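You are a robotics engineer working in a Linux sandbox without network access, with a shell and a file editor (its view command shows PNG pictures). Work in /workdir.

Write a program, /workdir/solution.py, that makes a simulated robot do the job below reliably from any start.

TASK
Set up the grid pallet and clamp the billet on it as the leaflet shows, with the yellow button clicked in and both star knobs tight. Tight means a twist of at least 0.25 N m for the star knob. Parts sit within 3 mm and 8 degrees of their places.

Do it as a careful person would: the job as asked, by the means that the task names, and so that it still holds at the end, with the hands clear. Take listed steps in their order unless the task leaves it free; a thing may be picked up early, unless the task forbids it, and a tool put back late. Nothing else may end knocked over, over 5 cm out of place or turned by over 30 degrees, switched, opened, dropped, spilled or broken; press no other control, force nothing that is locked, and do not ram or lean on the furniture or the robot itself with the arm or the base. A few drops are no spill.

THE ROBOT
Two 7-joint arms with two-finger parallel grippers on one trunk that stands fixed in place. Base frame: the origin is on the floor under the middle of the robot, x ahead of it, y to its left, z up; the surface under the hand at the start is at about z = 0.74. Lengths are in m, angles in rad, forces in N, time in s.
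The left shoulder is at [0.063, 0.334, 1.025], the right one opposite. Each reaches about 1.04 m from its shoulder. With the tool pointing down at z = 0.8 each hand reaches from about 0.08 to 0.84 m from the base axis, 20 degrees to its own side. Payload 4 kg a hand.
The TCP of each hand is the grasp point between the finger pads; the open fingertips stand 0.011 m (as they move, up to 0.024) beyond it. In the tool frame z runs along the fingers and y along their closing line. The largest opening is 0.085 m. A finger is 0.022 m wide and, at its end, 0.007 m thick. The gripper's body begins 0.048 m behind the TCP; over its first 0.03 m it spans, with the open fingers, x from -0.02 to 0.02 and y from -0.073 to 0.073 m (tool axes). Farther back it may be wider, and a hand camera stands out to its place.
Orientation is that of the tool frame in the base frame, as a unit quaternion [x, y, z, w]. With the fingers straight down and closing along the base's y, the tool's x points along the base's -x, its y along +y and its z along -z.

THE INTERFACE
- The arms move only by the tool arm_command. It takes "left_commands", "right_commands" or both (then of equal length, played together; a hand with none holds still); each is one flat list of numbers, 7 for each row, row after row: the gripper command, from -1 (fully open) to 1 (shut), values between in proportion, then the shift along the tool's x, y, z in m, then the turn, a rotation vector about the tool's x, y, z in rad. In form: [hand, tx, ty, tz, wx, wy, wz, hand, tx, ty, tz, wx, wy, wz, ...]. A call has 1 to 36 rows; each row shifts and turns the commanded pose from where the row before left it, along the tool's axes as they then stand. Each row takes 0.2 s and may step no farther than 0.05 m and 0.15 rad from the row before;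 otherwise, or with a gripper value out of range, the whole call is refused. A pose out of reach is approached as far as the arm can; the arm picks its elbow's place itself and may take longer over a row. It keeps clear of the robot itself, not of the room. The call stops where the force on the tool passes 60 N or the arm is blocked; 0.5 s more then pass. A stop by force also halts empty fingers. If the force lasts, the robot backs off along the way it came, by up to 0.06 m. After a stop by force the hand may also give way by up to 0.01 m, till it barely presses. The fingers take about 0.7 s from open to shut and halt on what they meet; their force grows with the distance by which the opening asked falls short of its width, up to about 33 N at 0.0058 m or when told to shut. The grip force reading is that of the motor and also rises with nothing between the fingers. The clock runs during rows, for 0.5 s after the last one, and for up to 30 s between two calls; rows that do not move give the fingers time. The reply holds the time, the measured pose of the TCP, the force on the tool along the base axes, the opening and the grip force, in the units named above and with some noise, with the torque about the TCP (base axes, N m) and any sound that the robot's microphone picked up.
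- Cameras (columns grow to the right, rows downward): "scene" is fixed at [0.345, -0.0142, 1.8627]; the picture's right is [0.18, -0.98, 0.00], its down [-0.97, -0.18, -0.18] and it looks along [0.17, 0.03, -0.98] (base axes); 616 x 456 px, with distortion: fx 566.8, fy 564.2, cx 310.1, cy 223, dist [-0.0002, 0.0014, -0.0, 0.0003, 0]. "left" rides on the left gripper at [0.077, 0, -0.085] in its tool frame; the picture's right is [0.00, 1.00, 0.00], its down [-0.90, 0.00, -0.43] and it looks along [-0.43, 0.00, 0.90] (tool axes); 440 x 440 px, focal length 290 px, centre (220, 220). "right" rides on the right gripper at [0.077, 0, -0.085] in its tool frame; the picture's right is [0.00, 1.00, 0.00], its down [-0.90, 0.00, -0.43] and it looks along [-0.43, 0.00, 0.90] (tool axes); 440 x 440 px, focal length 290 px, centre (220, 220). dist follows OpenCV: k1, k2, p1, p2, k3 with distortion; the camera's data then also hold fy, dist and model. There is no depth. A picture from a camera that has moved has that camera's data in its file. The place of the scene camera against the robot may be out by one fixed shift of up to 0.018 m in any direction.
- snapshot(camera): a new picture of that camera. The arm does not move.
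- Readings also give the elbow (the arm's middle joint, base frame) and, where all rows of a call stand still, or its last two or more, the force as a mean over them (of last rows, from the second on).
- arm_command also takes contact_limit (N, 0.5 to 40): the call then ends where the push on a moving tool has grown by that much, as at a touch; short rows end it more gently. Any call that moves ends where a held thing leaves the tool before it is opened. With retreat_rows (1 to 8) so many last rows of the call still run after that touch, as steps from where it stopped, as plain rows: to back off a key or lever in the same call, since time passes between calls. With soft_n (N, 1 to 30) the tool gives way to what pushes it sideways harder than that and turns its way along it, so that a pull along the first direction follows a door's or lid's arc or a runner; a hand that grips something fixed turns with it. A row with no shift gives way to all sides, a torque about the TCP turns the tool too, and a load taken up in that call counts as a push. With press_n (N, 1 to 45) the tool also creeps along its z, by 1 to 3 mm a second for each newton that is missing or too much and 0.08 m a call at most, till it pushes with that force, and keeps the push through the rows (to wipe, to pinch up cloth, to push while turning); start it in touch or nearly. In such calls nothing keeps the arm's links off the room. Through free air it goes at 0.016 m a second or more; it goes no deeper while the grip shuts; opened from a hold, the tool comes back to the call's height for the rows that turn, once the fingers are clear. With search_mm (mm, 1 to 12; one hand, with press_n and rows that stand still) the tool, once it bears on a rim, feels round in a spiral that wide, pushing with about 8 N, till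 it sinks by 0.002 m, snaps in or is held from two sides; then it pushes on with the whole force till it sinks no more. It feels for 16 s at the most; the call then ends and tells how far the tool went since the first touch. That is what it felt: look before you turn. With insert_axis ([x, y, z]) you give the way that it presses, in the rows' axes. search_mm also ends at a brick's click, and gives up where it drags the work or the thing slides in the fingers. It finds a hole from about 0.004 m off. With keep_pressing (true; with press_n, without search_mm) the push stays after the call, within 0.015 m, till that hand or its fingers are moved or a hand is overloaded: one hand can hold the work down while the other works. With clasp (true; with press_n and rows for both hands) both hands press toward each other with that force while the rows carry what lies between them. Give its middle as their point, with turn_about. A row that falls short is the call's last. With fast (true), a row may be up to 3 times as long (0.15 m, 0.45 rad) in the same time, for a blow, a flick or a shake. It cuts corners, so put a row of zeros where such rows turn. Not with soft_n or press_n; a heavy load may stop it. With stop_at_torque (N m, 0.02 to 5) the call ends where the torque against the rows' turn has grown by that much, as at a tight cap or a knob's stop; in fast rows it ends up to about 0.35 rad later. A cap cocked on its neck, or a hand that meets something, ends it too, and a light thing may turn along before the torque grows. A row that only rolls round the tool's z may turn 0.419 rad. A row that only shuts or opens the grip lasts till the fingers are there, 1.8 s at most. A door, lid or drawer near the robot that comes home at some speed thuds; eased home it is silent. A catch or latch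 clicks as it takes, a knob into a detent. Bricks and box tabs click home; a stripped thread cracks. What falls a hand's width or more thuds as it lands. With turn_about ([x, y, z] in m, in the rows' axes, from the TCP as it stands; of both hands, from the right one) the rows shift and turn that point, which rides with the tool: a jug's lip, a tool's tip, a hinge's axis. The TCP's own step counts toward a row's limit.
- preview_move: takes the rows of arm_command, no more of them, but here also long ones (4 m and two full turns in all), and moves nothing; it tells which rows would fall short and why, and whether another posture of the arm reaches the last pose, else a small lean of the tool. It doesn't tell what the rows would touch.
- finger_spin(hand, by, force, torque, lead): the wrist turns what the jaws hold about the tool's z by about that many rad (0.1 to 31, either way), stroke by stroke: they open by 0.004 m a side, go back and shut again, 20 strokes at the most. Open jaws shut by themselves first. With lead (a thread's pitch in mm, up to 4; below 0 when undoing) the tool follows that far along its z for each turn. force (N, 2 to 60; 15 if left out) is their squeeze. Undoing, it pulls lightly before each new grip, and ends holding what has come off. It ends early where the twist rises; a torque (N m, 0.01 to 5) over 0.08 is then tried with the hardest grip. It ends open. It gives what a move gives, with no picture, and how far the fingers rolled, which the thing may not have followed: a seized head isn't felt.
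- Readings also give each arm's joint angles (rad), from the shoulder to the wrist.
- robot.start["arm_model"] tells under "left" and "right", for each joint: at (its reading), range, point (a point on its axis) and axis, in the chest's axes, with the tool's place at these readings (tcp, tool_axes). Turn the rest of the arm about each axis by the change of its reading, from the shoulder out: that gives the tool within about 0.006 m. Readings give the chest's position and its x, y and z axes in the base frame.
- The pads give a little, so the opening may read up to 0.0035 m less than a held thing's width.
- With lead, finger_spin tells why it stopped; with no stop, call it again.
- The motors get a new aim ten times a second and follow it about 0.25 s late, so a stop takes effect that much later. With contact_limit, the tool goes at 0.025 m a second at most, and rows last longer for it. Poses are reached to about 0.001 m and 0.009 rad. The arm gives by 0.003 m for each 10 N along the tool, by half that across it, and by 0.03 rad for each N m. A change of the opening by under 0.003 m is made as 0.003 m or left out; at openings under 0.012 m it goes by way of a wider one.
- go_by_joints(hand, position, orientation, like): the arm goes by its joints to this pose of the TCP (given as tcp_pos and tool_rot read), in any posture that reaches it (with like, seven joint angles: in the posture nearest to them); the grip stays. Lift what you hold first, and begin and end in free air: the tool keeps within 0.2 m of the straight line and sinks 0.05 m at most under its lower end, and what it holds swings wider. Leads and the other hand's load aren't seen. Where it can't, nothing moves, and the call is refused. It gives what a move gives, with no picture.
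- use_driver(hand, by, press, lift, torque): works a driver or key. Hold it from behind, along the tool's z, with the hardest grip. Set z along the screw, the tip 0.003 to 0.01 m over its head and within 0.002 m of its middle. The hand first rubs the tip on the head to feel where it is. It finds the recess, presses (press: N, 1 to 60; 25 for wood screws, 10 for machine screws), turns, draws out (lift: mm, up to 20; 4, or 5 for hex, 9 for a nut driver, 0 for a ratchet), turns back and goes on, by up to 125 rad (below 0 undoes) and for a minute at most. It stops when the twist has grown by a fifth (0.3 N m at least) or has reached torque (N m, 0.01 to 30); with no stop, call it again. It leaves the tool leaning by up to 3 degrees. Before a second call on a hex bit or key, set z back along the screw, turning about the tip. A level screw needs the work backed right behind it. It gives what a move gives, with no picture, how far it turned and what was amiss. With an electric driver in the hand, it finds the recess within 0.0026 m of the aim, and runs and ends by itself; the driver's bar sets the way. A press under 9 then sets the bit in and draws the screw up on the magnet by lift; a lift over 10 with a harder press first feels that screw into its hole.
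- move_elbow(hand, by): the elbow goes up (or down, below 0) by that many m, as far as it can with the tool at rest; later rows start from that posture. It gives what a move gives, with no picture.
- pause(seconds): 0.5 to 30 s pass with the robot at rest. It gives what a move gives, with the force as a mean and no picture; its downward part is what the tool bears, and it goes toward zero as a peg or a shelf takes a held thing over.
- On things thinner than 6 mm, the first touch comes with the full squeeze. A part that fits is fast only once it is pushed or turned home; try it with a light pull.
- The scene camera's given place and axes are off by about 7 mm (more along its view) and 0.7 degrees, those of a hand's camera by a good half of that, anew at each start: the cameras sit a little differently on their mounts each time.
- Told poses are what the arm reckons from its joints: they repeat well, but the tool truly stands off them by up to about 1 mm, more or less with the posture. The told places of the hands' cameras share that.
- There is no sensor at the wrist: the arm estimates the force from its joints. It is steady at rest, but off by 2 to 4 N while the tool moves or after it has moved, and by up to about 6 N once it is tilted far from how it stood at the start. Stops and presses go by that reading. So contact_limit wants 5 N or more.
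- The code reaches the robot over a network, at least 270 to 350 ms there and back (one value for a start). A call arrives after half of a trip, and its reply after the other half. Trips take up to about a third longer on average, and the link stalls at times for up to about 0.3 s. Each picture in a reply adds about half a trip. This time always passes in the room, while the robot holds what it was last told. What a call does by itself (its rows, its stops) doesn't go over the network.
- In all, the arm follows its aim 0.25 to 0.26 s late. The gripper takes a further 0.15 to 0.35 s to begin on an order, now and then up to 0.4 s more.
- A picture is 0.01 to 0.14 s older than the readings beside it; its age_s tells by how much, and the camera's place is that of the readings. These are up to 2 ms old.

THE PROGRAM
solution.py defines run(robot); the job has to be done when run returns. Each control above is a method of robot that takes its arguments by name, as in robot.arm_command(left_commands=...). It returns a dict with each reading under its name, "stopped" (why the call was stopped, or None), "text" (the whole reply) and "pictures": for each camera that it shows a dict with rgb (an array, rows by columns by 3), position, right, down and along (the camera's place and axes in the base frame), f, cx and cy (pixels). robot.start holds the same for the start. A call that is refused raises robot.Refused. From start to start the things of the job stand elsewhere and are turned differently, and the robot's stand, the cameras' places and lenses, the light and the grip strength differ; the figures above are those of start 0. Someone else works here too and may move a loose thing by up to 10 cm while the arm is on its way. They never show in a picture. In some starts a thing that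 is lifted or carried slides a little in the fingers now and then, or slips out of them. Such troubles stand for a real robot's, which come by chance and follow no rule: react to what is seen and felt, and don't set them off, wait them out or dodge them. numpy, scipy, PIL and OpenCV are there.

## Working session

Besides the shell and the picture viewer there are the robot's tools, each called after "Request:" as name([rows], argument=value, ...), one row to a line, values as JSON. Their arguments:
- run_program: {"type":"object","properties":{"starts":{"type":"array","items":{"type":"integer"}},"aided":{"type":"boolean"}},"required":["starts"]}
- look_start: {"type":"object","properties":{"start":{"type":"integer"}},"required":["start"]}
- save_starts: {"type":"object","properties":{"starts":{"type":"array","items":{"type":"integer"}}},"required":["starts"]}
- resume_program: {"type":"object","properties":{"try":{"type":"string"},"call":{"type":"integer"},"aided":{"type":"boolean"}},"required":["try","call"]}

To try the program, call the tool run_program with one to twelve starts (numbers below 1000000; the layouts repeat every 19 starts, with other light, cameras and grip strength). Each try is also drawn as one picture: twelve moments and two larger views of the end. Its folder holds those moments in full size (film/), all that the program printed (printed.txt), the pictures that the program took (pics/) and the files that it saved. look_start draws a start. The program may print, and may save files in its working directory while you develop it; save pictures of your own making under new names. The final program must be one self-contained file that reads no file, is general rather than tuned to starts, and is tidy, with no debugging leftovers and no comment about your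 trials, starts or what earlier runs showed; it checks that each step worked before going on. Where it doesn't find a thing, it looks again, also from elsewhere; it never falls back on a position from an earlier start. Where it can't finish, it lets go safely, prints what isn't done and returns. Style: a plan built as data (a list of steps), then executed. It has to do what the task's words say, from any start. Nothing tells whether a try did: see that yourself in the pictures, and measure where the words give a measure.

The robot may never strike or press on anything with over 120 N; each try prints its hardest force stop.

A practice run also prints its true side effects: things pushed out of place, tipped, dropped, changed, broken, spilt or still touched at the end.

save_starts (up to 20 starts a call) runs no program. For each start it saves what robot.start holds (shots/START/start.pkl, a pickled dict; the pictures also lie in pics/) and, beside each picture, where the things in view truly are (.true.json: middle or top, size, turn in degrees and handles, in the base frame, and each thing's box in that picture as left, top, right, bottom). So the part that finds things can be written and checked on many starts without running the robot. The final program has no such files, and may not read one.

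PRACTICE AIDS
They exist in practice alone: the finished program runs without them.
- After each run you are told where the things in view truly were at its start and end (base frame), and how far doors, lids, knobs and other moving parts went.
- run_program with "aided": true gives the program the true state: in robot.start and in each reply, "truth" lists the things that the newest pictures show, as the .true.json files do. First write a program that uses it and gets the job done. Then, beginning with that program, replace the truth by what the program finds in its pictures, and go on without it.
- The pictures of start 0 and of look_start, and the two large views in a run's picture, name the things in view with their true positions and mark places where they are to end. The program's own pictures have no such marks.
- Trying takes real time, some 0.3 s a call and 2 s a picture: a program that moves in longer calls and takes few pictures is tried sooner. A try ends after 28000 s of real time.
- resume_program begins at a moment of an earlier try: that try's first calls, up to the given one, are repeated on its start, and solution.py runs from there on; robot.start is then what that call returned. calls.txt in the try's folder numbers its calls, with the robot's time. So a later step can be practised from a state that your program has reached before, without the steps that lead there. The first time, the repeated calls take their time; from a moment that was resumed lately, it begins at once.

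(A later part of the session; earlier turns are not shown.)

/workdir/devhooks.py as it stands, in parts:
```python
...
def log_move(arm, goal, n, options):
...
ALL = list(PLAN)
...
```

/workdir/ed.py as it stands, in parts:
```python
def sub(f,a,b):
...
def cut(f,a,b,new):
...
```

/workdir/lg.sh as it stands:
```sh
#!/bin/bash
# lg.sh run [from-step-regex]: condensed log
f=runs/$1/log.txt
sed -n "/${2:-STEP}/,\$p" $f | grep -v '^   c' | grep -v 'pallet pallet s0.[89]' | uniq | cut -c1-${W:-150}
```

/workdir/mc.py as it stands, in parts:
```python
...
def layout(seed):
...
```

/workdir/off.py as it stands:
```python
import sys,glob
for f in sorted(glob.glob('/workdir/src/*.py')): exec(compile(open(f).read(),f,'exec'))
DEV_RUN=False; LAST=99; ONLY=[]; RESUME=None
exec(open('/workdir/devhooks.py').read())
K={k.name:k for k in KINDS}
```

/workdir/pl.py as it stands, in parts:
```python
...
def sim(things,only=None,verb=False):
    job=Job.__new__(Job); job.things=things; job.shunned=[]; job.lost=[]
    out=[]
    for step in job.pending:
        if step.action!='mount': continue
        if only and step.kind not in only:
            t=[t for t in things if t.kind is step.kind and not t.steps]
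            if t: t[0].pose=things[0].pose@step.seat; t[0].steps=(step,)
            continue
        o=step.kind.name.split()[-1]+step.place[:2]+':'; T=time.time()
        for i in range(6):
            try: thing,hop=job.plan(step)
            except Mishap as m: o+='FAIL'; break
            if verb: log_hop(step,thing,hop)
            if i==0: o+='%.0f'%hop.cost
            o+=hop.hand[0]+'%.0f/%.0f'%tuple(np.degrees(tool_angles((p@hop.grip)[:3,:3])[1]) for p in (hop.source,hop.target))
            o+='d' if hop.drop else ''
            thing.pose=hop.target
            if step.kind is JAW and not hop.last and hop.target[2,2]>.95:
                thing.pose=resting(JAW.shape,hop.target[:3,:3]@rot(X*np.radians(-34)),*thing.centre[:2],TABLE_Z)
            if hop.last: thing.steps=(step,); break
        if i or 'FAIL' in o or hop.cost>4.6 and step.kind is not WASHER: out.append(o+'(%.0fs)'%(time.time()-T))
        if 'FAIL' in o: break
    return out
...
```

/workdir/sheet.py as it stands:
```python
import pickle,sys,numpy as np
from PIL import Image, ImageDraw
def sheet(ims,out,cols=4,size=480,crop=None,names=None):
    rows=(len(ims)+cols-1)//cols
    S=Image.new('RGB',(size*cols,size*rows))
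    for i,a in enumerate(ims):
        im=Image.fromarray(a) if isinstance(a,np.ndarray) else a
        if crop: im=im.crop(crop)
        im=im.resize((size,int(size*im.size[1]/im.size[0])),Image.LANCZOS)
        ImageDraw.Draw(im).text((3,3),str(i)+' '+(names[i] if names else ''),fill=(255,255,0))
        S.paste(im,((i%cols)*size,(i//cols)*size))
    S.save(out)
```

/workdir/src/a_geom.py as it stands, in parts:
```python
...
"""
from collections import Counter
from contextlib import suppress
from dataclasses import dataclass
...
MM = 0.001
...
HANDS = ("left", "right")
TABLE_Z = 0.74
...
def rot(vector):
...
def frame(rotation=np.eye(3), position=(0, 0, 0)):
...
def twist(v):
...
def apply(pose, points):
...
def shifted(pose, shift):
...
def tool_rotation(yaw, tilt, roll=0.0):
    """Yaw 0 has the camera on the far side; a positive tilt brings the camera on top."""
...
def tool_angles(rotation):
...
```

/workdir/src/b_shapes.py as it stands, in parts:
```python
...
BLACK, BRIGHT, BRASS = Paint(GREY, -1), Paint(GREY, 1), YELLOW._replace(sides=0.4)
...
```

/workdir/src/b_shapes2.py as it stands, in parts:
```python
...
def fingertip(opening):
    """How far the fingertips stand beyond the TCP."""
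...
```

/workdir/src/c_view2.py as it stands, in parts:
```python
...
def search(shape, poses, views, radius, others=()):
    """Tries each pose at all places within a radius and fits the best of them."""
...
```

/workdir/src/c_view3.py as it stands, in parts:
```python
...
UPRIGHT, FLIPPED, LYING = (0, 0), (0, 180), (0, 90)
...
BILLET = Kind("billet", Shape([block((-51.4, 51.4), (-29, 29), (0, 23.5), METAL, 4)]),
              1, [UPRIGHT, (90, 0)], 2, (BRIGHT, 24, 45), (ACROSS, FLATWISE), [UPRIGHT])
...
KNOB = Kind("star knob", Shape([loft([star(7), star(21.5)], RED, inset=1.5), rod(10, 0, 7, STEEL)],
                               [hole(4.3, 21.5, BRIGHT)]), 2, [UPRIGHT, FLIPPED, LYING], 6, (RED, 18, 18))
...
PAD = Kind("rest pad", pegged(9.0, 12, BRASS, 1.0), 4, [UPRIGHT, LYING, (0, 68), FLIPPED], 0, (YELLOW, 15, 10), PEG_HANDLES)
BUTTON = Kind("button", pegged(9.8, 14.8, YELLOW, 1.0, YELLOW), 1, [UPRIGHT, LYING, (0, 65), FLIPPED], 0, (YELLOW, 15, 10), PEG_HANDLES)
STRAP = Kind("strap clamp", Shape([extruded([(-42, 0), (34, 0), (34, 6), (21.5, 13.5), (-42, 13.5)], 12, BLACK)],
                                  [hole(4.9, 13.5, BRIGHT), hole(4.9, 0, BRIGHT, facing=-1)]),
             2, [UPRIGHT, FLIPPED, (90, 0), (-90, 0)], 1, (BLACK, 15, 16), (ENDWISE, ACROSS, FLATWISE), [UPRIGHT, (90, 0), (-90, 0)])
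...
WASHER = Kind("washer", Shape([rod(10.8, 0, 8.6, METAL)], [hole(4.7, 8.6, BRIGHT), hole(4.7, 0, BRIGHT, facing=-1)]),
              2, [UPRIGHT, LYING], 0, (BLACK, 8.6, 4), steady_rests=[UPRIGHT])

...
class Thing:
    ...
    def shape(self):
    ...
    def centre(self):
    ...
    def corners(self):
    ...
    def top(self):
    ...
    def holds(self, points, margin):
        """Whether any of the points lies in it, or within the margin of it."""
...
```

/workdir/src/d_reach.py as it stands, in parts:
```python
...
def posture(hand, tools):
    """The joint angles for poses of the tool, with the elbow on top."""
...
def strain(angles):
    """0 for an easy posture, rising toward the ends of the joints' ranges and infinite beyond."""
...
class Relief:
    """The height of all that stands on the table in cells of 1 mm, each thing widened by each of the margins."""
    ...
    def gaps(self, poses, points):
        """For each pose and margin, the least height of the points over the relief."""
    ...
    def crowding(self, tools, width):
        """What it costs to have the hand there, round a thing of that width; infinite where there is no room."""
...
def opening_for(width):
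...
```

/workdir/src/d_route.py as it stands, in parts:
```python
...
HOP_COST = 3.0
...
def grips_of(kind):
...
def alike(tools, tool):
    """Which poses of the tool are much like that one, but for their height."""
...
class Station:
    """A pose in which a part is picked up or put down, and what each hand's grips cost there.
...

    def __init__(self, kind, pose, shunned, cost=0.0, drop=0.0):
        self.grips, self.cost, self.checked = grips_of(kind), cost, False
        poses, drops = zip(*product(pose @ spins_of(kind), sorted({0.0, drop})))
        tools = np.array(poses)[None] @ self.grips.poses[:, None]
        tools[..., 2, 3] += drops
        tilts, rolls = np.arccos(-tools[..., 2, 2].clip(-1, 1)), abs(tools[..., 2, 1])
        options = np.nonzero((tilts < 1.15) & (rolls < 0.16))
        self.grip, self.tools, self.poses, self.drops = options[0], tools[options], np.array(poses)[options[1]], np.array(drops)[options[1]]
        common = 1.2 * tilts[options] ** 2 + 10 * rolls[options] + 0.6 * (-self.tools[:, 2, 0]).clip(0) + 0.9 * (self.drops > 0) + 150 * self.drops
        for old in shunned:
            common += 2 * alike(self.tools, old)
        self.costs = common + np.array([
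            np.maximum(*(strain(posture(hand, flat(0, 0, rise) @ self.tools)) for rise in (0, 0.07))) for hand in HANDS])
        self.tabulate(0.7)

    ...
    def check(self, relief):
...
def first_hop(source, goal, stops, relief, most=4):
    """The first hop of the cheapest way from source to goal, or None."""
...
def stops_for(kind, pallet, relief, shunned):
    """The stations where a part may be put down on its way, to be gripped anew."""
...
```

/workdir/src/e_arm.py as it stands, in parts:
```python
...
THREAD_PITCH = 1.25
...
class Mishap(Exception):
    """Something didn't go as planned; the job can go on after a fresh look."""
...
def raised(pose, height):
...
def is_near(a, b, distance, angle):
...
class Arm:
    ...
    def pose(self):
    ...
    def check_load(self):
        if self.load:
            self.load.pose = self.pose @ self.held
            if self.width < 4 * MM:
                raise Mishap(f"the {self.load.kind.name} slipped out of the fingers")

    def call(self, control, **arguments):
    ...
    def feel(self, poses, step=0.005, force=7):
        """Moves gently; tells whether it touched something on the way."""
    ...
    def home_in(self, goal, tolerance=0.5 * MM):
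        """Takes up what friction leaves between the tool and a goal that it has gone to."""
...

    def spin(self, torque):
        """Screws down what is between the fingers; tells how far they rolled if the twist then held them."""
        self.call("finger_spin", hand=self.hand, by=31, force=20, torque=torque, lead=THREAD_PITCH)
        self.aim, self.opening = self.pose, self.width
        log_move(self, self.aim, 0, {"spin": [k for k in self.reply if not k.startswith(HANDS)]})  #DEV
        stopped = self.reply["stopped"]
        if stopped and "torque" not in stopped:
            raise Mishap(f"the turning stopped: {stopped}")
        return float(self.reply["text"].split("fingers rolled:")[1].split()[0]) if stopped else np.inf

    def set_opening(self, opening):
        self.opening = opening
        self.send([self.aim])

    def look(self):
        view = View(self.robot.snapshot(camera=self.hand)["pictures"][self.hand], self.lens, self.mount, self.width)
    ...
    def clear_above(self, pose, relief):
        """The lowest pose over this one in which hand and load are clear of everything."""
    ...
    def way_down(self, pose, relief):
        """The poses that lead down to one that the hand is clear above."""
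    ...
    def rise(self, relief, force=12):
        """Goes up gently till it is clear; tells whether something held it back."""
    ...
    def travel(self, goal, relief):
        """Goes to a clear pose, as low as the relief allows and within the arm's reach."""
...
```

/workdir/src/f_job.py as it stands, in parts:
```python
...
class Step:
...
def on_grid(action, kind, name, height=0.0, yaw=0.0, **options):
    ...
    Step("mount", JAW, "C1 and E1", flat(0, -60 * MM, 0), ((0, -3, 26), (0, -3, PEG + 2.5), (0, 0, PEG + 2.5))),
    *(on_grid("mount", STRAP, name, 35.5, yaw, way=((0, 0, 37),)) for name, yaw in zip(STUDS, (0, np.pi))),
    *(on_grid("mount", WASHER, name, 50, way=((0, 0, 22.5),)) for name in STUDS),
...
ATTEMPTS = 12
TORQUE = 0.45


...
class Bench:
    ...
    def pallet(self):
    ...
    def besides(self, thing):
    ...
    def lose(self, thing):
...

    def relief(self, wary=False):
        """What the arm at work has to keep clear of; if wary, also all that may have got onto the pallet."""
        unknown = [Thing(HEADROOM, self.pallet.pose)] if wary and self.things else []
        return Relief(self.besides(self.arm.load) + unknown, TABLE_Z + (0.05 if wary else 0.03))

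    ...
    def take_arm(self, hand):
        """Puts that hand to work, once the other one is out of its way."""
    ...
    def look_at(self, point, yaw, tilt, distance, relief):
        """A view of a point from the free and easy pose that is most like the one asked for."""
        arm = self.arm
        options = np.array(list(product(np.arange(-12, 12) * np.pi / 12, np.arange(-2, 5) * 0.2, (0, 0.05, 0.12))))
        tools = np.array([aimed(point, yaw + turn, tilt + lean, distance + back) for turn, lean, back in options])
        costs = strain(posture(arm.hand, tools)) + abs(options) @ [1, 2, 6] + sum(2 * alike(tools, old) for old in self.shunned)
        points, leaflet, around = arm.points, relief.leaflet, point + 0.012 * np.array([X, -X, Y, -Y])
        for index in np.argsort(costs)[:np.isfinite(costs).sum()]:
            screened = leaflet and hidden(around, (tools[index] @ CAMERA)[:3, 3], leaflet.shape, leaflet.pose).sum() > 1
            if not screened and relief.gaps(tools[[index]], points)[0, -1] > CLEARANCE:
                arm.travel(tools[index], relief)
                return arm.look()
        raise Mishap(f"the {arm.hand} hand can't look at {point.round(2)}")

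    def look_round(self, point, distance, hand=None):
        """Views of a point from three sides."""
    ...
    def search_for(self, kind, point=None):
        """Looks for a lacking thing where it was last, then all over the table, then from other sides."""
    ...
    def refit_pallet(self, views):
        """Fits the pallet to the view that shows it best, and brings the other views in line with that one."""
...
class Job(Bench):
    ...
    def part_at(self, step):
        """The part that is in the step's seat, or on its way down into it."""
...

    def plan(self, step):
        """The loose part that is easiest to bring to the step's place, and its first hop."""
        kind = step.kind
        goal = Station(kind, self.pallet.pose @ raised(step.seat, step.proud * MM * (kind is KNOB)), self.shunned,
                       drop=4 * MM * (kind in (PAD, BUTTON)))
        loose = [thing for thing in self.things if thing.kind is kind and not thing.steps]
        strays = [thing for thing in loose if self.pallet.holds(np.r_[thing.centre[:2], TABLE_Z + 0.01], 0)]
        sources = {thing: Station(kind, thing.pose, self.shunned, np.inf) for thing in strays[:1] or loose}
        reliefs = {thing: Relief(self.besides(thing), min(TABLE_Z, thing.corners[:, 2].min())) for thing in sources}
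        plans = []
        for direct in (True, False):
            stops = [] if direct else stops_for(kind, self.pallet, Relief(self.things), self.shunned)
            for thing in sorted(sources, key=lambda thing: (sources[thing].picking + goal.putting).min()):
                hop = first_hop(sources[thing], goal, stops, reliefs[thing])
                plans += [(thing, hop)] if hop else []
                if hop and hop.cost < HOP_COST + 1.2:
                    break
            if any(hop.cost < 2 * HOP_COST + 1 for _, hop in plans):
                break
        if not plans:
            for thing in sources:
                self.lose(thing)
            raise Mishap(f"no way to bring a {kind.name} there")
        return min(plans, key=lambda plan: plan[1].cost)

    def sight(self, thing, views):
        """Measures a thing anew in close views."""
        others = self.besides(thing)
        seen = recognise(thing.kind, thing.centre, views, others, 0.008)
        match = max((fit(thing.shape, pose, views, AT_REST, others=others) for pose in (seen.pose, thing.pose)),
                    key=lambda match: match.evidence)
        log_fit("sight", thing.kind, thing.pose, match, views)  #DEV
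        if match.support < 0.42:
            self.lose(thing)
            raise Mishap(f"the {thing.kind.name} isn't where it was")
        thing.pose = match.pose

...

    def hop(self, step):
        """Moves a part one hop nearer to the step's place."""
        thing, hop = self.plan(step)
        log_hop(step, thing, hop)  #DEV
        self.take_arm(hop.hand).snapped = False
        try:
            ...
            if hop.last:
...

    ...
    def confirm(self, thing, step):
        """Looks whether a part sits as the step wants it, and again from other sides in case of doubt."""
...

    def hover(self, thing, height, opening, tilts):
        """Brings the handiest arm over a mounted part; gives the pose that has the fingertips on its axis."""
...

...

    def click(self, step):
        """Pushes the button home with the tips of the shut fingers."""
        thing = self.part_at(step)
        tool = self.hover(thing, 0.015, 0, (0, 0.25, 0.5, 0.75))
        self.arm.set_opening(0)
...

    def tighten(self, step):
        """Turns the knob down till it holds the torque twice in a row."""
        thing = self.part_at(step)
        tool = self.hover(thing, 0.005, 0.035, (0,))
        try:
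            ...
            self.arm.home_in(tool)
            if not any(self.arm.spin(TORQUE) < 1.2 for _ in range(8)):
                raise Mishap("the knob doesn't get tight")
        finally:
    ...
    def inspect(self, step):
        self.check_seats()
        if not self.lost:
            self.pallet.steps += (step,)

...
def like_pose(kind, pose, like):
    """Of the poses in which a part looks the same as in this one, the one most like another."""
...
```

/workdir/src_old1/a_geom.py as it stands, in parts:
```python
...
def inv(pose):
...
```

```bash
cd /workdir && export OMP_NUM_THREADS=1 OPENBLAS_NUM_THREADS=1 && cat > mcd.py <<'E'
from mc import *
import matplotlib
E
cat > mcd.py <<'E'
from mc import *
def show(s,n):
    ok=np.isfinite(s.costs)
    tl=[sorted(set(np.degrees([tool_angles(t[:3,:3])[1] for t in s.tools[ok[h]][::3]]).round(-1).astype(int).tolist())) for h in (0,1)]
    print('  ',n,ok.sum(1),tl)
for seed,name,idx in [a.split(',') for a in sys.argv[1:]]:
    th=layout(int(seed)); step=ALL[int(idx)]; kind=step.kind
    for st in ALL[:int(idx)]:
        if st.action=='mount':
            t=sorted([t for t in th if t.kind is st.kind and not t.steps],key=lambda t:-t.pose[2,2])[0]; t.pose=th[0].pose@st.seat; t.steps=(st,)
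    for t in [t for t in th if t.kind is kind and not t.steps]:
        print(seed,kind.name,t.centre,'z',t.pose[:3,2],'near',[(o.kind.name,round(1000*min(norm(t.corners[:,None,:2]-o.shape.edges[:,:3].dot(o.pose[:3,:3].T)[:,:2]-o.pose[:2,3],axis=2).ravel()))) for o in th if o is not t and norm(o.centre-t.centre)<0.04+o.shape.radius])
        rel=Relief([o for o in th if o is not t]); src=Station(kind,t.pose,[],np.inf); show(src,'src'); src.check(rel); show(src,'src')
    goal=Station(kind,th[0].pose@step.seat,[],drop=4*MM*(kind in (PAD,BUTTON))); goal.check(rel); show(goal,'goal')
E
python3 mcd.py 2,w,17 4,w,17 10,p,3 33,b,9
```

```text
2 washer [0.278 0.211 0.751] z [-0.715 -0.699  0.   ] near []
   src [202 190] [[-60, -50, -40, -30, -20, -10, 10], [-30, -20, -10, 0, 10, 20, 30]]
   src [ 65 120] [[-50, -40, -30, -20, -10, 10], [-30, -20, -10, 0, 10, 20, 30]]
   goal [602 814] [[-40, -30, -20, -10, 0, 10, 20, 30, 40], [-40, -30, -20, -10, 0, 10, 20, 30, 40]]
4 washer [0.632 0.309 0.751] z [0.991 0.137 0.   ] near [('big rack', 24)]
   src [ 68 156] [[-20, -10, 0, 10, 20], [-60, -50, -40, 40, 50, 60]]
   src [54 34] [[-20, -10, 0, 10, 20], [-50, -40, 40, 50, 60]]
   goal [ 71 755] [[-40, -30, -20, 20, 30, 40], [-40, -30, -20, -10, 0, 10, 20, 30, 40]]
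10 rest pad [ 0.776 -0.186  0.749] z [ 0.41  -0.832  0.375] near [('pallet', 15), ('leaflet', 80)]
   src [148 230] [[-60, -50, -40, 40, 50, 60], [-60, -50, -40, -30, -20, -10, 10, 20, 30, 40, 50, 60]]
   src [0 0] [[], []]
   goal [ 398 1051] [[-60, -50, -40, -30, -20, 20, 30, 40, 50, 60], [-50, -40, -30, -20, -10, 0, 10, 20, 30, 40, 50, 60]]
33 button [0.612 0.076 0.75 ] z [ 0.902 -0.09   0.423] near [('pallet', 33), ('big rack', 18), ('washer', 24)]
   src [513 910] [[-40, -30, -20, -10, 0, 10, 20, 30, 40], [-70, -60, -50, -40, -30, -20, -10, 0, 10, 20, 30, 40, 50, 60, 70]]
   src [0 0] [[], []]
   goal [1538 6268] [[-50, -40, -30, -20, -10, 10, 20, 30, 40, 50], [-60, -50, -40, -30, -20, -10, 0, 10, 20, 30, 40, 50, 60]]
```

```bash
cd /workdir && W=130 ./lg.sh 020_start1 'STEP 11' | grep -v "held.*s0.[6-9]" | cut -c1-140; cat runs/020_start5/printed.txt
```

```text
STEP 11 inspect the pallet on the table call 281 real 822
 fit#75 placed e38 stop pin s0.83 d [ 0.2 -0.6 -0.5] r [ 0. -0. -5.]
 fit#76 placed e35 stop pin s0.81 d [ 0.2  0.4 -0.6] r [-0.  -0.  -6.5]
 fit#77 placed e34 stop pin s0.80 d [-0.6  0.4 -0.5] r [-0.  -0.  -2.9]
 fit#78 placed e28 button s0.74 d [-0.5  0.6 -0.5] r [-0.  -0.  -0.9]
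 fit#79 placed e25 rest pad s0.61 d [-0.2 -0.3  0.2] r [ 0.  -0.  -0.2]
 fit#80 placed e24 rest pad s0.61 d [-0.3 -0.5  0.6] r [-0.  -0.  -0.1]
 fit#81 placed e21 rest pad s0.59 d [-0.1  0.7  0.2] r [-0.  -0.  -0.3]
 fit#82 placed e31 rest pad s0.66 d [-0.5  0.2  0.3] r [ 0.  -0.   0.1]
 fit#83 placed e59 heel post s0.84 d [-0.   0.2 -0.1] r [ 0.  -0.  -1.5]
 fit#84 placed e41 heel post s0.81 d [ 0.5  0.3 -0.5] r [-0.  -0.   6.2]
STEP 12 mount the billet on the pads call 289 real 847
HOP c289 billet the pads right last cost 3.1 from [0.339 0.031 0.751] [81.  0.  0.] to [ 0.494 -0.068  0.777] [90. -0.  0.] w58
 fit#85 sight billet s0.93 d [-0.2  0.3 -0.4] r [-0.1  0.1 -0. ]
seated at [ 0.159 -0.156 -1.045]
 fit#91 placed e52 billet s0.61 d [-0.1  0.4 -0.4] r [-0.   0.  -0.2]
STEP 13 mount the side jaw on C1 and E1 call 309 real 897
HOP c309 side jaw C1 and E1 right stop cost 8.4 from [ 0.454 -0.406  0.754] [ 2. -2. -0.] to [ 0.308 -0.07   0.751] [ 90. -46.   0
 fit#92 sight side jaw s0.80 d [-0.8  0.8  0.2] r [ 0.4 -0.1 -0.2]
HOP c324 side jaw C1 and E1 left last cost 3.6 from [ 0.308 -0.08   0.754] [-90. -14.   0.] to [ 0.441 -0.069  0.765] [ 0. 20. -0.
 fit#94 sight side jaw s0.92 d [ 0.8  0.9 -0.6] r [-0.5  0.1 -0.2]
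seated at [-0.179  0.394 10.663]
seated at [-0.579  0.694  9.163]
seated at [ 0.521  0.994 -0.337]
 fit#100 placed e31 side jaw s0.54 d [-0.4 -0.   4.2] r [0.  0.  0.1]
 fit#102 placed e380 side jaw s0.79 d [2.1 0.4 9.6] r [ 0.2 -3.6  0. ]
MISHAP the side jaw doesn't sit right
HOP c360 side jaw C1 and E1 left last cost 3.2 from [ 0.451 -0.069  0.782] [0. 3. 0.] to [ 0.442 -0.069  0.764] [ 0. -0.  0.] w84
 fit#103 sight side jaw s0.82 d [-1.4 -0.7  0.6] r [-0.3  4.7 -0. ]
seated at [-0.236  0.46   0.271]
 fit#109 pallet pallet s0.79 d [-0.3  0.1 -0.1] r [0.  0.1 0. ]
 fit#110 placed e117 side jaw s0.88 d [ 0.4 -0.5 -0. ] r [ 0.   0.  -0.2]
STEP 14 mount the strap clamp on B3 call 384 real 1120
HOP c384 strap clamp B3 left last cost 3.2 from [0.458 0.106 0.747] [-1. -0. -0.] to [ 0.502 -0.009  0.799] [-90.   0.  -0.] w24
 fit#111 sight strap clamp s0.79 d [ 0.8 -0.1 -1.2] r [ 0.1 -0.1  0. ]
seated at [0.307 0.116 0.52 ]
 fit#117 placed e68 strap clamp s0.80 d [ 0.1 -0.4 -0.3] r [0.  0.  0.1]
STEP 15 mount the strap clamp on F3 call 402 real 1171
HOP c402 strap clamp F3 left last cost 3.1 from [0.649 0.321 0.746] [-42.  -0.   0.] to [ 0.502 -0.128  0.799] [-90.  -0.  -0.] w2
 fit#118 sight strap clamp s0.69 d [0.6 0.9 0.8] r [-0.4 -0.4  0.1]
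seated at [0.215 0.048 0.279]
 fit#124 placed e77 strap clamp s0.85 d [-0.1 -0.7 -0.5] r [ 0.   0.  -0.1]
STEP 16 mount the washer on B3 call 420 real 1221
HOP c420 washer B3 right last cost 5.7 from [0.363 0.203 0.744] [40.  0.  0.] to [ 0.502 -0.008  0.814] [140.   0.   0.] w22
 fit#125 sight washer s0.90 d [-0.6  1.4 -0.8] r [-0.1  0.1 -0.4]
seated at [ 0.054  0.216 -0.44 ]
 fit#131 placed e20 washer s0.65 d [-0.5 -0.   0.5] r [-0.  -0.  -0.1]
STEP 17 mount the washer on F3 call 442 real 1274
search washer None lacking 0 [117, 118, 119, 120, 121, 122, 123, 124, 125, 126, 127, 128]
   washer [0.308 0.145 0.744] tilt 0 yaw -1 s0.84
HOP c471 washer F3 right last cost 5.7 from [0.308 0.145 0.744] [69. -0.  0.] to [ 0.502 -0.129  0.815] [130.   0.   0.] w22
 fit#132 sight washer s0.90 d [ 0.2  1.1 -0.3] r [ 0.   0.  -0.9]
MISHAP the washer slipped out of the fingers
search washer [0.308 0.146 0.781] lacking 0 [131, 132, 133]
   washer [0.311 0.145 0.745] tilt 0 yaw -0 s0.88
HOP c490 washer F3 right last cost 5.6 from [0.311 0.145 0.745] [120.  20.  -0.] to [ 0.502 -0.129  0.815] [-50.  20.  -0.] w22
 fit#133 sight washer s0.88 d [-0.4  0.4 -2.4] r [ 0.  0. -1.]
 fit#134 held first washer s0.50 d [ 0.4  0.2 -0.1] r [ 0.  -0.7  0. ]
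 fit#135 held washer s0.50 d [0.1 0.2 0.1] r [ 0.  -3.2  0. ]
seated at [ 0.588 -0.317 -0.239]
 fit#140 placed e28 washer s0.76 d [0.7 0.7 0.4] r [ 0.   0.  -1.2]
STEP 18 mount the star knob on B3 call 513 real 1431
HOP c513 star knob B3 right last cost 3.1 from [ 0.501 -0.519  0.751] [-54.   0.  -0.] to [ 0.502 -0.007  0.83 ] [30. -0.  0.] w35
 fit#141 sight star knob s0.90 d [ 0.1  1.1 -1. ] r [-0.2  0.  -0.2]
seated at [ 0.07  -1.227  5.74 ]
 fit#147 placed e63 star knob s0.78 d [-0.9 -0.3  5.3] r [ 0.1  0.  59.4]
STEP 19 mount the star knob on F3 call 532 real 1481
HOP c532 star knob F3 left last cost 3.1 from [ 0.361 -0.285  0.751] [-34.  -0.  -0.] to [ 0.502 -0.128  0.831] [-150.    0.    0.
 fit#148 sight star knob s0.89 d [ 0.8  0.  -0.6] r [-0.1  0.1  2.6]
seated at [0.671 0.372 6.477]
 fit#155 placed e78 star knob s0.87 d [0.2 0.1 6.3] r [-0.1  0.  59.1]
STEP 20 tighten the star knob on B3 call 557 real 1545
 fit#158 placed e73 star knob s0.85 d [-0.1  0.1 -0.7] r [-0.1  0.1 31.8]
STEP 21 tighten the star knob on F3 call 570 real 1998
MISHAP the turning stopped: it turns too hard, or the strokes slip, at about 0.38 N m
 fit#162 placed e70 star knob s0.84 d [-0.1  0.  -0.7] r [-0.1  0.1 31.5]
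 fit#164 placed e98 billet s0.65 d [0.3 1.  0.5] r [-0.   0.  -0.4]
 fit#165 placed e220 side jaw s0.89 d [ 0.5 -0.4 -0.8] r [-0.  -0.  -0.3]
 fit#166 placed e157 star knob s0.84 d [ 0.2  0.1 -1.1] r [ 0. -0. 32.]
 fit#167 placed e173 star knob s0.88 d [ 0.1 -0.1 -1.1] r [ 0.  -0.  31.7]
 fit#168 placed e19 stop pin s0.69 d [ 0.4  1.1 -0.1] r [-0.   0.  -1.8]
 fit#169 placed e36 stop pin s0.78 d [ 0.6  0.4 -0.1] r [0.  0.  0.5]
 fit#170 placed e37 stop pin s0.79 d [ 0.5  0.4 -0.1] r [ 0.   0.  -2.1]
 fit#171 placed e33 button s0.80 d [-0.1  0.2 -0.6] r [-0.  -0.  -3.4]
 fit#172 placed e-3 rest pad s0.16 d [-0.9 -2.1 -0. ] r [ 0.  -0.  -0.1]
 fit#173 placed e-4 rest pad s0.00 d [0. 0. 0.] r [-0.  0.  0.]
 fit#174 placed e-4 rest pad s0.00 d [0. 0. 0.] r [-0.  0.  0.]
 fit#175 placed e-4 rest pad s0.05 d [1.7 0.1 0. ] r [-0.  0. -0.]
 fit#176 placed e83 strap clamp s0.79 d [-0.2 -1.  -0.7] r [-0.  -0.  -0.6]
 fit#177 placed e86 strap clamp s0.80 d [ 0.8 -0.2 -0.6] r [ 0.  -0.  -0.1]
 fit#178 placed e-2 heel post s0.31 d [ 0.5  0.2 -0. ] r [ 0. -0. -0.]
 fit#179 placed e-1 heel post s0.40 d [ 1.2 -1.   0. ] r [-0.  -0.  -0.1]
 fit#180 placed e-3 washer s0.11 d [-1.6  0.2 -0. ] r [-0.   0.   0.1]
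 fit#181 placed e-4 washer s0.30 d [3.6 2.9 0. ] r [-0.  -0.  -1.2]
END real 2644
mount the rest pad on C3: the rest pad isn't where it was
mount the rest pad on E3: the rest pad slipped out of the fingers
mount the rest pad on E3: the rest pad doesn't sit right
mount the heel post on G3: the heel post slipped out of the fingers
mount the heel post on G3: the heel post slipped out of the fingers
mount the side jaw on C1 and E1: the right hand didn't get there: stopped in row 16 (right hand): the held thing left the tool; the commanded pose is now the measured one
```

```bash
cd /workdir && sed -n '/HOP c324/,/HOP c360/p' runs/020_start1/log.txt | grep -v "travel\|elbow" | cut -c1-210; SZ=370 python3 fv.py 020_start1 95 97 100 102
```

```text
HOP c324 side jaw C1 and E1 left last cost 3.6 from [ 0.308 -0.08   0.754] [-90. -14.   0.] to [ 0.441 -0.069  0.765] [ 0. 20. -0.] w84
   c325 t685 r n20  err [-1.8 -0.8 -1.2] [ 0 -2 -5] F [ 2. -2. -0.] w85.2 q [-0.   0.3 -0.8  1.7  0.2  1.2 -0.4] 
   c327 t691 l n19  err [ 0.7 -0.1 -1.1] [ 3  2 -2] F [-2.  1.  1.] w85.2 q [-0.5  0.5 -0.2  2.  -0.6  0.5  1.6] 
   c329 t694 l n8  err [ 0.4  0.8 -0.5] [-1 -1  6] F [-1. -1.  1.] w85.2 q [-1.4  0.8  0.5  1.5 -0.2  1.1  0.7] 
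 fit#94 sight side jaw s0.92 d [ 0.8  0.9 -0.6] r [-0.5  0.1 -0.2]
   c331 t696 l n4 {'contact_limit': 7} err [-0.5 -0.3  0. ] [-1  2  2] F [-1.  1.  2.] w85.2 q [-1.4  0.9  0.5  1.5 -0.3  1.1  0.7] 
   c332 t697 l n1  err [-0.4 -0.4  0.3] [-1  2  2] F [-1.  1.  1.] w85.2 q [-1.4  0.9  0.5  1.5 -0.3  1.1  0.7] 
   c333 t698 l n1  err [ 0.9  0.4 -1. ] [-1  2  2] F [-1.  0.  2.] w85.2 q [-1.3  0.9  0.5  1.5 -0.3  1.1  0.7] 
   c334 t699 l n1  err [-0.5 -0.2  0.2] [-1  2  2] F [-1.  1.  1.] w85.2 q [-1.4  0.9  0.5  1.5 -0.3  1.1  0.7] 
   c335 t700 l n1  err [-0.6 -0.4  0.4] [-1  2 -1] F [-1.  1.  1.] w85.2 q [-1.4  0.9  0.5  1.5 -0.3  1.1  0.7] 
   c336 t701 l n1  err [0.8 0.4 0.1] [-1  2  2] F [-0.  1.  1.] w85.2 q [-1.3  0.9  0.5  1.5 -0.2  1.1  0.7] 
   c337 t703 l n6 {'contact_limit': 7} err [-0.3 -0.2 -0.7] [-1  2 -1] F [-1. -1.  1.] w85.2 q [-1.4  0.9  0.5  1.5 -0.3  1.   0.7] 
   c338 t705 l n1  err [-0.  -0.3  0.2] [-1  2 -1] F [-1.  0.  0.] w84.0 q [-1.4  0.9  0.5  1.5 -0.3  1.   0.7] 
   c339 t708 l n10 {'contact_limit': 12} err [ 0.6 -0.5  1. ] [0 3 0] F [-1. -0. -3.] w84.0 q [-1.4  0.8  0.5  1.5 -0.2  1.1  0.7] 
   c341 t714 l n15  err [-0.3  0.6 -0.8] [ 1  5 -1] F [-3. -0. -1.] w84.0 q [-1.5  0.8  0.9  1.7 -0.5  0.6 -0.5] 
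 fit#95 held side jaw s0.74 d [-0.8 -0.  -0.4] r [-0.1 -1.9  0.1]
 fit#96 pallet pallet s0.89 d [ 1.1 -0.9 -0.2] r [-0.1  0.2 -0. ]
   c343 t716 l n6 {'contact_limit': 7} err [-0.5  0.8 -0.7] [ 5  5 -1] F [-2.  0. -0.] w84.0 q [-1.5  0.9  0.8  1.7 -0.6  0.6 -0.5] 
 fit#97 held side jaw s0.74 d [-0.3 -0.   0.1] r [ 0.  -0.7  0. ]
 fit#98 pallet pallet s0.89 d [-0.  -0.1 -0. ] r [-0. -0. -0.]
   c345 t718 l n1 {'contact_limit': 8} err [-0.  -0.7 -0.1] [ 1  8 -2] F [-2.  0.  1.] w84.0 q [-1.5  0.9  0.8  1.8 -0.6  0.5 -0.5] 
   c346 t719 l n3 {'contact_limit': 8} err [ 0.3  0.1 -0. ] [ 1  8 -2] F [-0. -0. -1.] w84.0 q [-1.5  0.9  0.8  1.8 -0.6  0.5 -0.4] 
   c347 t720 l n1 {'contact_limit': 8} err [-0.   0.6 -0.2] [ 1  8 -2] F [-3.  1. -2.] w84.0 q [-1.5  0.9  0.8  1.8 -0.6  0.5 -0.4] 
   c348 t722 l n8 {'contact_limit': 6} err [-0.2  0.4 12.2] [ 1  8 -2] F [-3.  1. -1.] w84.0 q [-1.5  0.9  0.8  1.8 -0.6  0.5 -0.4] row 5 (left hand): touch
seated at [-0.179  0.394 10.663]
   c349 t724 l n9 {'contact_limit': 12} err [-0.6  0.4 10.7] [ 1 10  0] F [-4.  2.  0.] w84.0 q [-1.5  0.9  0.8  1.8 -0.6  0.5 -0.4] row 6 (left hand): touch
seated at [-0.579  0.694  9.163]
   c350 t742 l n3 {'press_n': 8, 'search_mm': 3} err [ 0.5  0.7 -9.5] [ -8   4 -36] F [-5.  0.  6.] w84.5 q [-1.4  0.9  0.7  1.8 -0.6  0.4 -0.4] the left tool went since the first touch: [0.0011, 0.0005, -0.001
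seated at [ 0.521  0.994 -0.337]
   c351 t744 l n1  err [0.  0.3 0. ] [0 0 2] F [-1.  0.  2.] w85.2 q [-1.4  0.9  0.7  1.8 -0.6  0.4 -0.4] 
   c352 t746 l n3  err [-0.6  0.6 -4.1] [ -1   6 -37] F [-0. -1.  0.] w85.2 q [-1.4  0.8  0.8  1.8 -0.5  0.5 -0.4] 
 fit#99 pallet pallet s0.85 d [-0.1 -0.1  0.3] r [0.1 0.  0. ]
 fit#100 placed e31 side jaw s0.54 d [-0.4 -0.   4.2] r [0.  0.  0.1]
   c355 t752 l n10  err [-0.4 -0.7  0.2] [ 3  2 -5] F [-1. -2. -0.] w85.2 q [-1.   0.7  0.2  1.4  0.1  1.1 -1.5] 
   c357 t756 l n13  err [-0.5  0.4  0.3] [-4 -5  0] F [-0.  0. -1.] w85.2 q [-0.6  0.5 -0.3  1.9  0.3  0.4 -0.3] 
   c359 t760 l n13  err [0.2 0.3 0.1] [0 2 1] F [1. 0. 1.] w85.2 q [-0.3  0.9 -0.9  1.3  0.5  1.1  1.1] 
 fit#101 pallet pallet s0.93 d [-0.4  0.7 -0.3] r [ 0.1 -0.1  0. ]
 fit#102 placed e380 side jaw s0.79 d [2.1 0.4 9.6] r [ 0.2 -3.6  0. ]
MISHAP the side jaw doesn't sit right
HOP c360 side jaw C1 and E1 left last cost 3.2 from [ 0.451 -0.069  0.782] [0. 3. 0.] to [ 0.442 -0.069  0.764] [ 0. -0.  0.] w84
```

View /workdir/v/a.png

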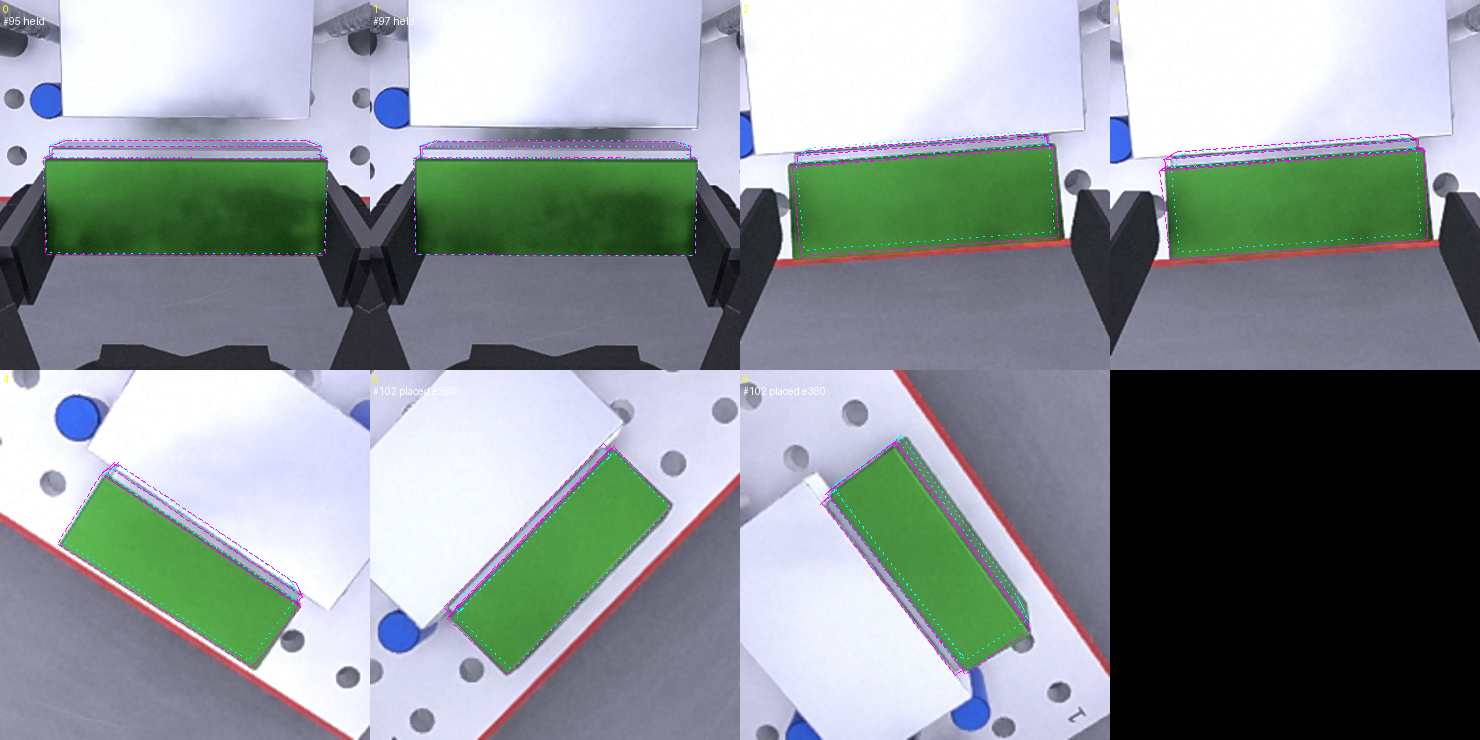

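```bash
cd /workdir && export OMP_NUM_THREADS=1 OPENBLAS_NUM_THREADS=1 && python3 - <<'E'
from ed import *
sub('c_view3.py','2, [UPRIGHT, LYING], 0, (BLACK, 8.6, 4), steady_rests=[UPRIGHT])','2, [UPRIGHT, LYING], 0, (BLACK, 8.6, 4))')
sub('d_route.py','cost=0.0, drop=0.0):','cost=0.0, drop=0.0, most_roll=0.16):')
sub('d_route.py','(rolls < 0.16)','(rolls < most_roll)')
sub('a_geom.py','from collections import Counter\n','import re\nfrom collections import Counter\n')
sub('e_arm.py','''            if self.width < 4 * MM:
''','''            if self.width < 4 * MM or "left the tool" in (self.reply["stopped"] or ""):
''')
cut('e_arm.py','    def spin(self, torque):','    def set_opening','''    def spin(self, torque):
        """Screws down what is between the fingers; gives how far they rolled, and the twist that held them."""
        self.call("finger_spin", hand=self.hand, by=31, force=20, torque=torque, lead=THREAD_PITCH)
        self.aim, self.opening = self.pose, self.width
        log_move(self, self.aim, 0, {"spin": self.reply["fingers rolled"]})  #DEV
        rolled, stopped = float(self.reply["fingers rolled"]), self.reply["stopped"]
        if not stopped:
            return rolled, 0.0
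        if "torque asked for" in stopped:
            return rolled, torque
        if reached := re.search(r"([\\d.]+) N m", stopped):
            return rolled, float(reached[1])
        raise Mishap(f"the turning stopped: {stopped}")

''')
sub('f_job.py','''        """Turns the knob down till it holds the torque twice in a row."""''','''        """Turns the knob down till it hardly yields any more to a firm twist."""''')
sub('f_job.py','''            if not any(self.arm.spin(TORQUE) < 1.2 for _ in range(8)):
''','''            spins = (self.arm.spin(TORQUE) for _ in range(8))
            if not any(rolled < 1.2 and twist > TIGHT for rolled, twist in spins):
''')
sub('f_job.py','TORQUE = 0.45\n','TORQUE, TIGHT = 0.45, 0.33       # N m: what the knobs are turned with, and what they must hold\n')
sub('f_job.py','''    *(on_grid("mount", STRAP''','''    Step("inspect", BILLET, "the pads"),
    *(on_grid("mount", STRAP''')
cut('f_job.py','    def plan(self, step):','    def sight(','''    def loose(self, kind):
        """The parts of a kind to choose from; one that lies astray on the pallet comes first."""
        loose = [thing for thing in self.things if thing.kind is kind and not thing.steps]
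        strays = [thing for thing in loose if self.pallet.holds(np.r_[thing.centre[:2], TABLE_Z + 0.01], 0)]
        return strays[:1] or loose

    def plan(self, step):
        """The loose part that is easiest to bring to the step's place and its first hop, or None."""
        kind, plans = step.kind, []
        goal = Station(kind, self.pallet.pose @ raised(step.seat, step.proud * MM * (kind is KNOB)), self.shunned,
                       drop=4 * MM * (kind in (PAD, BUTTON)))
        reliefs = {thing: Relief(self.besides(thing), min(TABLE_Z, thing.corners[:, 2].min()))
                   for thing in self.loose(kind)}
        stops = []
        for most_roll, good_enough in ((0.16, 2 * HOP_COST + 1), (0.16, np.inf), (0.7, np.inf)):
            sources = {thing: Station(kind, thing.pose, self.shunned, np.inf, 0, most_roll) for thing in reliefs}
            for thing in sorted(sources, key=lambda thing: (sources[thing].picking + goal.putting).min()):
                hop = first_hop(sources[thing], goal, stops, reliefs[thing])
                plans += [(thing, hop)] if hop else []
                if hop and hop.cost < HOP_COST + 1.2:
                    break
            if any(hop.cost < good_enough for _, hop in plans):
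                return min(plans, key=lambda plan: plan[1].cost)
            stops = stops or stops_for(kind, self.pallet, Relief(self.things), self.shunned)
        return None

''')
sub('f_job.py','''    def hop(self, step):
        """Moves a part one hop nearer to the step's place."""
        thing, hop = self.plan(step)
''','''    def hop(self, step, thing, hop):
        """Moves a part one hop nearer to the step's place."""
''')
cut('f_job.py','    def hover(self','    def click(','''    def hover(self, thing, point, opening, tilts):
        """Brings the handiest arm over a point of a part; gives the pose that has the fingertips there."""
        turns = [tool_rotation(yaw, tilt) for yaw, tilt in product(np.arange(24) * np.pi / 12, tilts)]
        tools = np.array([frame(turn, point - turn @ [-0.009 * (turn[2, 0] > 0.1), 0, fingertip(opening)])
                          for turn in turns])
        costs = np.array([strain(posture(hand, tools)) + 0.2 * norm(tools - arm.aim, axis=(1, 2))
                          for hand, arm in self.arms.items()])
        costs += 3 * tools[:, 2, 0] + Relief(self.besides(thing)).crowding(tools, opening) + self.shyness(tools)
        if not np.isfinite(costs).any():
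            raise Mishap(f"the fingers can't get at the {thing.kind.name}")
        hand_index, index = np.unravel_index(costs.argmin(), costs.shape)
        arm, relief, on_thing = self.take_arm(HANDS[hand_index]), self.relief(), inv(thing.pose) @ tools[index]
        arm.opening = opening_for(opening + 0.008)
        arm.travel(arm.clear_above(tools[index], relief), relief)
        if thing.steps:
            self.refit_pallet([arm.look()])
        tool = thing.pose @ on_thing
        arm.home_in(arm.way_down(tool, relief)[0])
        return tool

    def make_room(self, thing):
        """Looks again at a part that the fingers can't get round, and drags it out by its top."""
        before = thing.pose
        self.sight(thing, self.look_round(thing.centre, 0.2))
        if not is_near(like_pose(thing.kind, thing.pose, before), before, 0.004, 0.2):
            return
        relief, shifts = Relief(self.besides(thing), 0), [rot(Z * turn * np.pi / 8) @ X * 0.03 for turn in range(16)]
        rooms = [(relief.gaps([shifted(thing.pose, shift * share) for share in (0.3, 0.6, 1)],
                              thing.shape.edges[:, :3]) > -2 * MM).sum() - norm(thing.centre + shift - 0.5 * X)
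                 for shift in shifts]
        tool = self.hover(thing, np.r_[apply(thing.pose, thing.shape.solids[0].corners.mean(0))[:2], thing.top],
                          0, (0, 0.25, 0.5, 0.75))
        self.arm.set_opening(0)
        self.arm.feel(self.arm.way_down(raised(tool, -0.005), self.relief()), force=6)
        self.arm.feel([shifted(self.arm.aim, shifts[np.argmax(rooms)])], force=12)
        self.arm.rise(self.relief(), 20)
        self.lose(thing)

    def mount(self, step):
        if not self.part_at(step):
            if not self.loose(step.kind) and not self.search_for(step.kind):
                raise Mishap(f"no {step.kind.name} is to be seen")
            if plan := self.plan(step):
                self.hop(step, *plan)
            else:
                self.make_room(self.loose(step.kind)[0])
        if thing := self.part_at(step):
            self.confirm(thing, step)

''')
sub('f_job.py','self.hover(thing, 0.015, 0, (0, 0.25, 0.5, 0.75))','self.hover(thing, apply(thing.pose, Z * 0.015), 0, (0, 0.25, 0.5, 0.75))')
sub('f_job.py','self.hover(thing, 0.005, 0.035, (0,))','self.hover(thing, apply(thing.pose, Z * 0.005), 0.035, (0,))')
sub('f_job.py',' + sum(2 * alike(tools, old) for old in self.shunned)\n',' + self.shyness(tools)\n')
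sub('f_job.py','''    def relief(self, wary=False):''','''    def shyness(self, tools):
        return sum(2 * alike(tools, old) for old in self.shunned)

    def relief(self, wary=False):''')
sub('f_job.py','''        if not self.lost:
            self.pallet.steps += (step,)''','''        if not self.lost:
            self.pallet.steps += (step,)''')
sub('/workdir/pl.py','''            try: thing,hop=job.plan(step)
            except Mishap as m: o+='FAIL'; break
''','''            r=job.plan(step)
            if not r: o+='FAIL'; break
            thing,hop=r
''')
E
grep -n '"inspect"' src/f_job.py; python3 - <<'E'
from mc import *
for s in (2,4,10,33): print(s,sim(layout(s),[WASHER] if s<5 else [PAD,BUTTON]))
E
```

```text
28:    Step("inspect", PALLET, "the table"),
31:    Step("inspect", BILLET, "the pads"),
2 ['washerF3:FAIL(6s)']
4 ['washerF3:FAIL(5s)']
10 ['padC2:5r10/10(1s)', 'padE2:FAIL(2s)']
33 ['buttonG5:10r-4/60(3s)']
```

```bash
cd /workdir && export OMP_NUM_THREADS=1 OPENBLAS_NUM_THREADS=1 && python3 - <<'E'
from mc import *
th=layout(2); step=ALL[18]; kind=WASHER
for st in ALL[:18]:
    if st.action=='mount':
        t=sorted([t for t in th if t.kind is st.kind and not t.steps],key=lambda t:-t.pose[2,2])[0]; t.pose=th[0].pose@st.seat; t.steps=(st,)
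t=[t for t in th if t.kind is kind and not t.steps][0]
rel=Relief([o for o in th if o is not t])
G=grips_of(kind)
ang=np.degrees(np.arctan2(G.poses[:,0,2],-G.poses[:,2,2])).round()
def show(s,n):
    s.check(rel)
    print(n,sorted(set(ang[np.isfinite(s.putting.reshape(2,-1)).any(0)].tolist())),sorted(set(ang[np.isfinite(s.picking.reshape(2,-1)).any(0)].tolist())))
show(Station(kind,t.pose,[],np.inf),'src')
show(Station(kind,th[0].pose@step.seat,[]),'goal')
for s in stops_for(kind,th[0],Relief(th),[])[:5]: show(s,str(s.poses[0][:3,2].round(1)))
E
```

```text
src [-100.0, -90.0, -80.0, -70.0, -60.0, -50.0, -40.0, 60.0, 70.0, 80.0, 90.0, 100.0, 110.0, 120.0, 130.0, 140.0] [-100.0, -90.0, -80.0, -70.0, -60.0, -50.0, -40.0, 60.0, 70.0, 80.0, 90.0, 100.0, 110.0, 120.0, 130.0, 140.0]
goal [-40.0, -30.0, -20.0, -10.0, 0.0, 10.0, 20.0, 30.0, 40.0] [-40.0, -30.0, -20.0, -10.0, 0.0, 10.0, 20.0, 30.0, 40.0]
[0. 0. 1.] [-20.0, -10.0, 0.0, 10.0, 20.0] [-20.0, -10.0, 0.0, 10.0, 20.0]
[1. 0. 0.] [-130.0, -120.0, -110.0, -100.0, -90.0, -80.0, -70.0, -60.0, 50.0, 60.0, 70.0, 80.0, 90.0, 100.0, 110.0, 120.0, 130.0, 140.0] [-130.0, -120.0, -110.0, -100.0, -90.0, -80.0, -70.0, 50.0, 60.0, 70.0, 80.0, 90.0, 100.0, 110.0, 120.0, 130.0, 140.0]
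[0.9 0.5 0. ] [-150.0, -140.0, -130.0, -120.0, -110.0, -100.0, -90.0, -80.0, -70.0, -60.0, -50.0, 30.0, 40.0, 50.0, 60.0, 70.0, 80.0, 90.0, 100.0, 110.0, 120.0, 130.0, 140.0] [-150.0, -140.0, -130.0, -120.0, -110.0, -100.0, -90.0, -80.0, -70.0, -60.0, 40.0, 50.0, 60.0, 70.0, 80.0, 90.0, 100.0, 110.0, 120.0, 130.0, 140.0]
[0.5 0.9 0. ] [-150.0, -140.0, -130.0, -120.0, -110.0, -100.0, -90.0, -80.0, -70.0, -60.0, -50.0, -40.0, 30.0, 40.0, 50.0, 60.0, 70.0, 80.0, 90.0, 100.0, 110.0, 120.0, 130.0, 140.0] [-150.0, -140.0, -130.0, -120.0, -110.0, -100.0, -90.0, -80.0, -70.0, -60.0, -50.0, -40.0, 40.0, 50.0, 60.0, 70.0, 80.0, 90.0, 100.0, 110.0, 120.0, 130.0, 140.0]
[0. 1. 0.] [-130.0, -120.0, -110.0, -100.0, -90.0, -80.0, -70.0, -60.0, -50.0, -40.0, 50.0, 60.0, 70.0, 80.0, 90.0, 100.0, 110.0, 120.0, 130.0, 140.0] [-130.0, -120.0, -110.0, -100.0, -90.0, -80.0, -70.0, -60.0, -50.0, -40.0, 50.0, 60.0, 70.0, 80.0, 90.0, 100.0, 110.0, 120.0, 130.0, 140.0]
```

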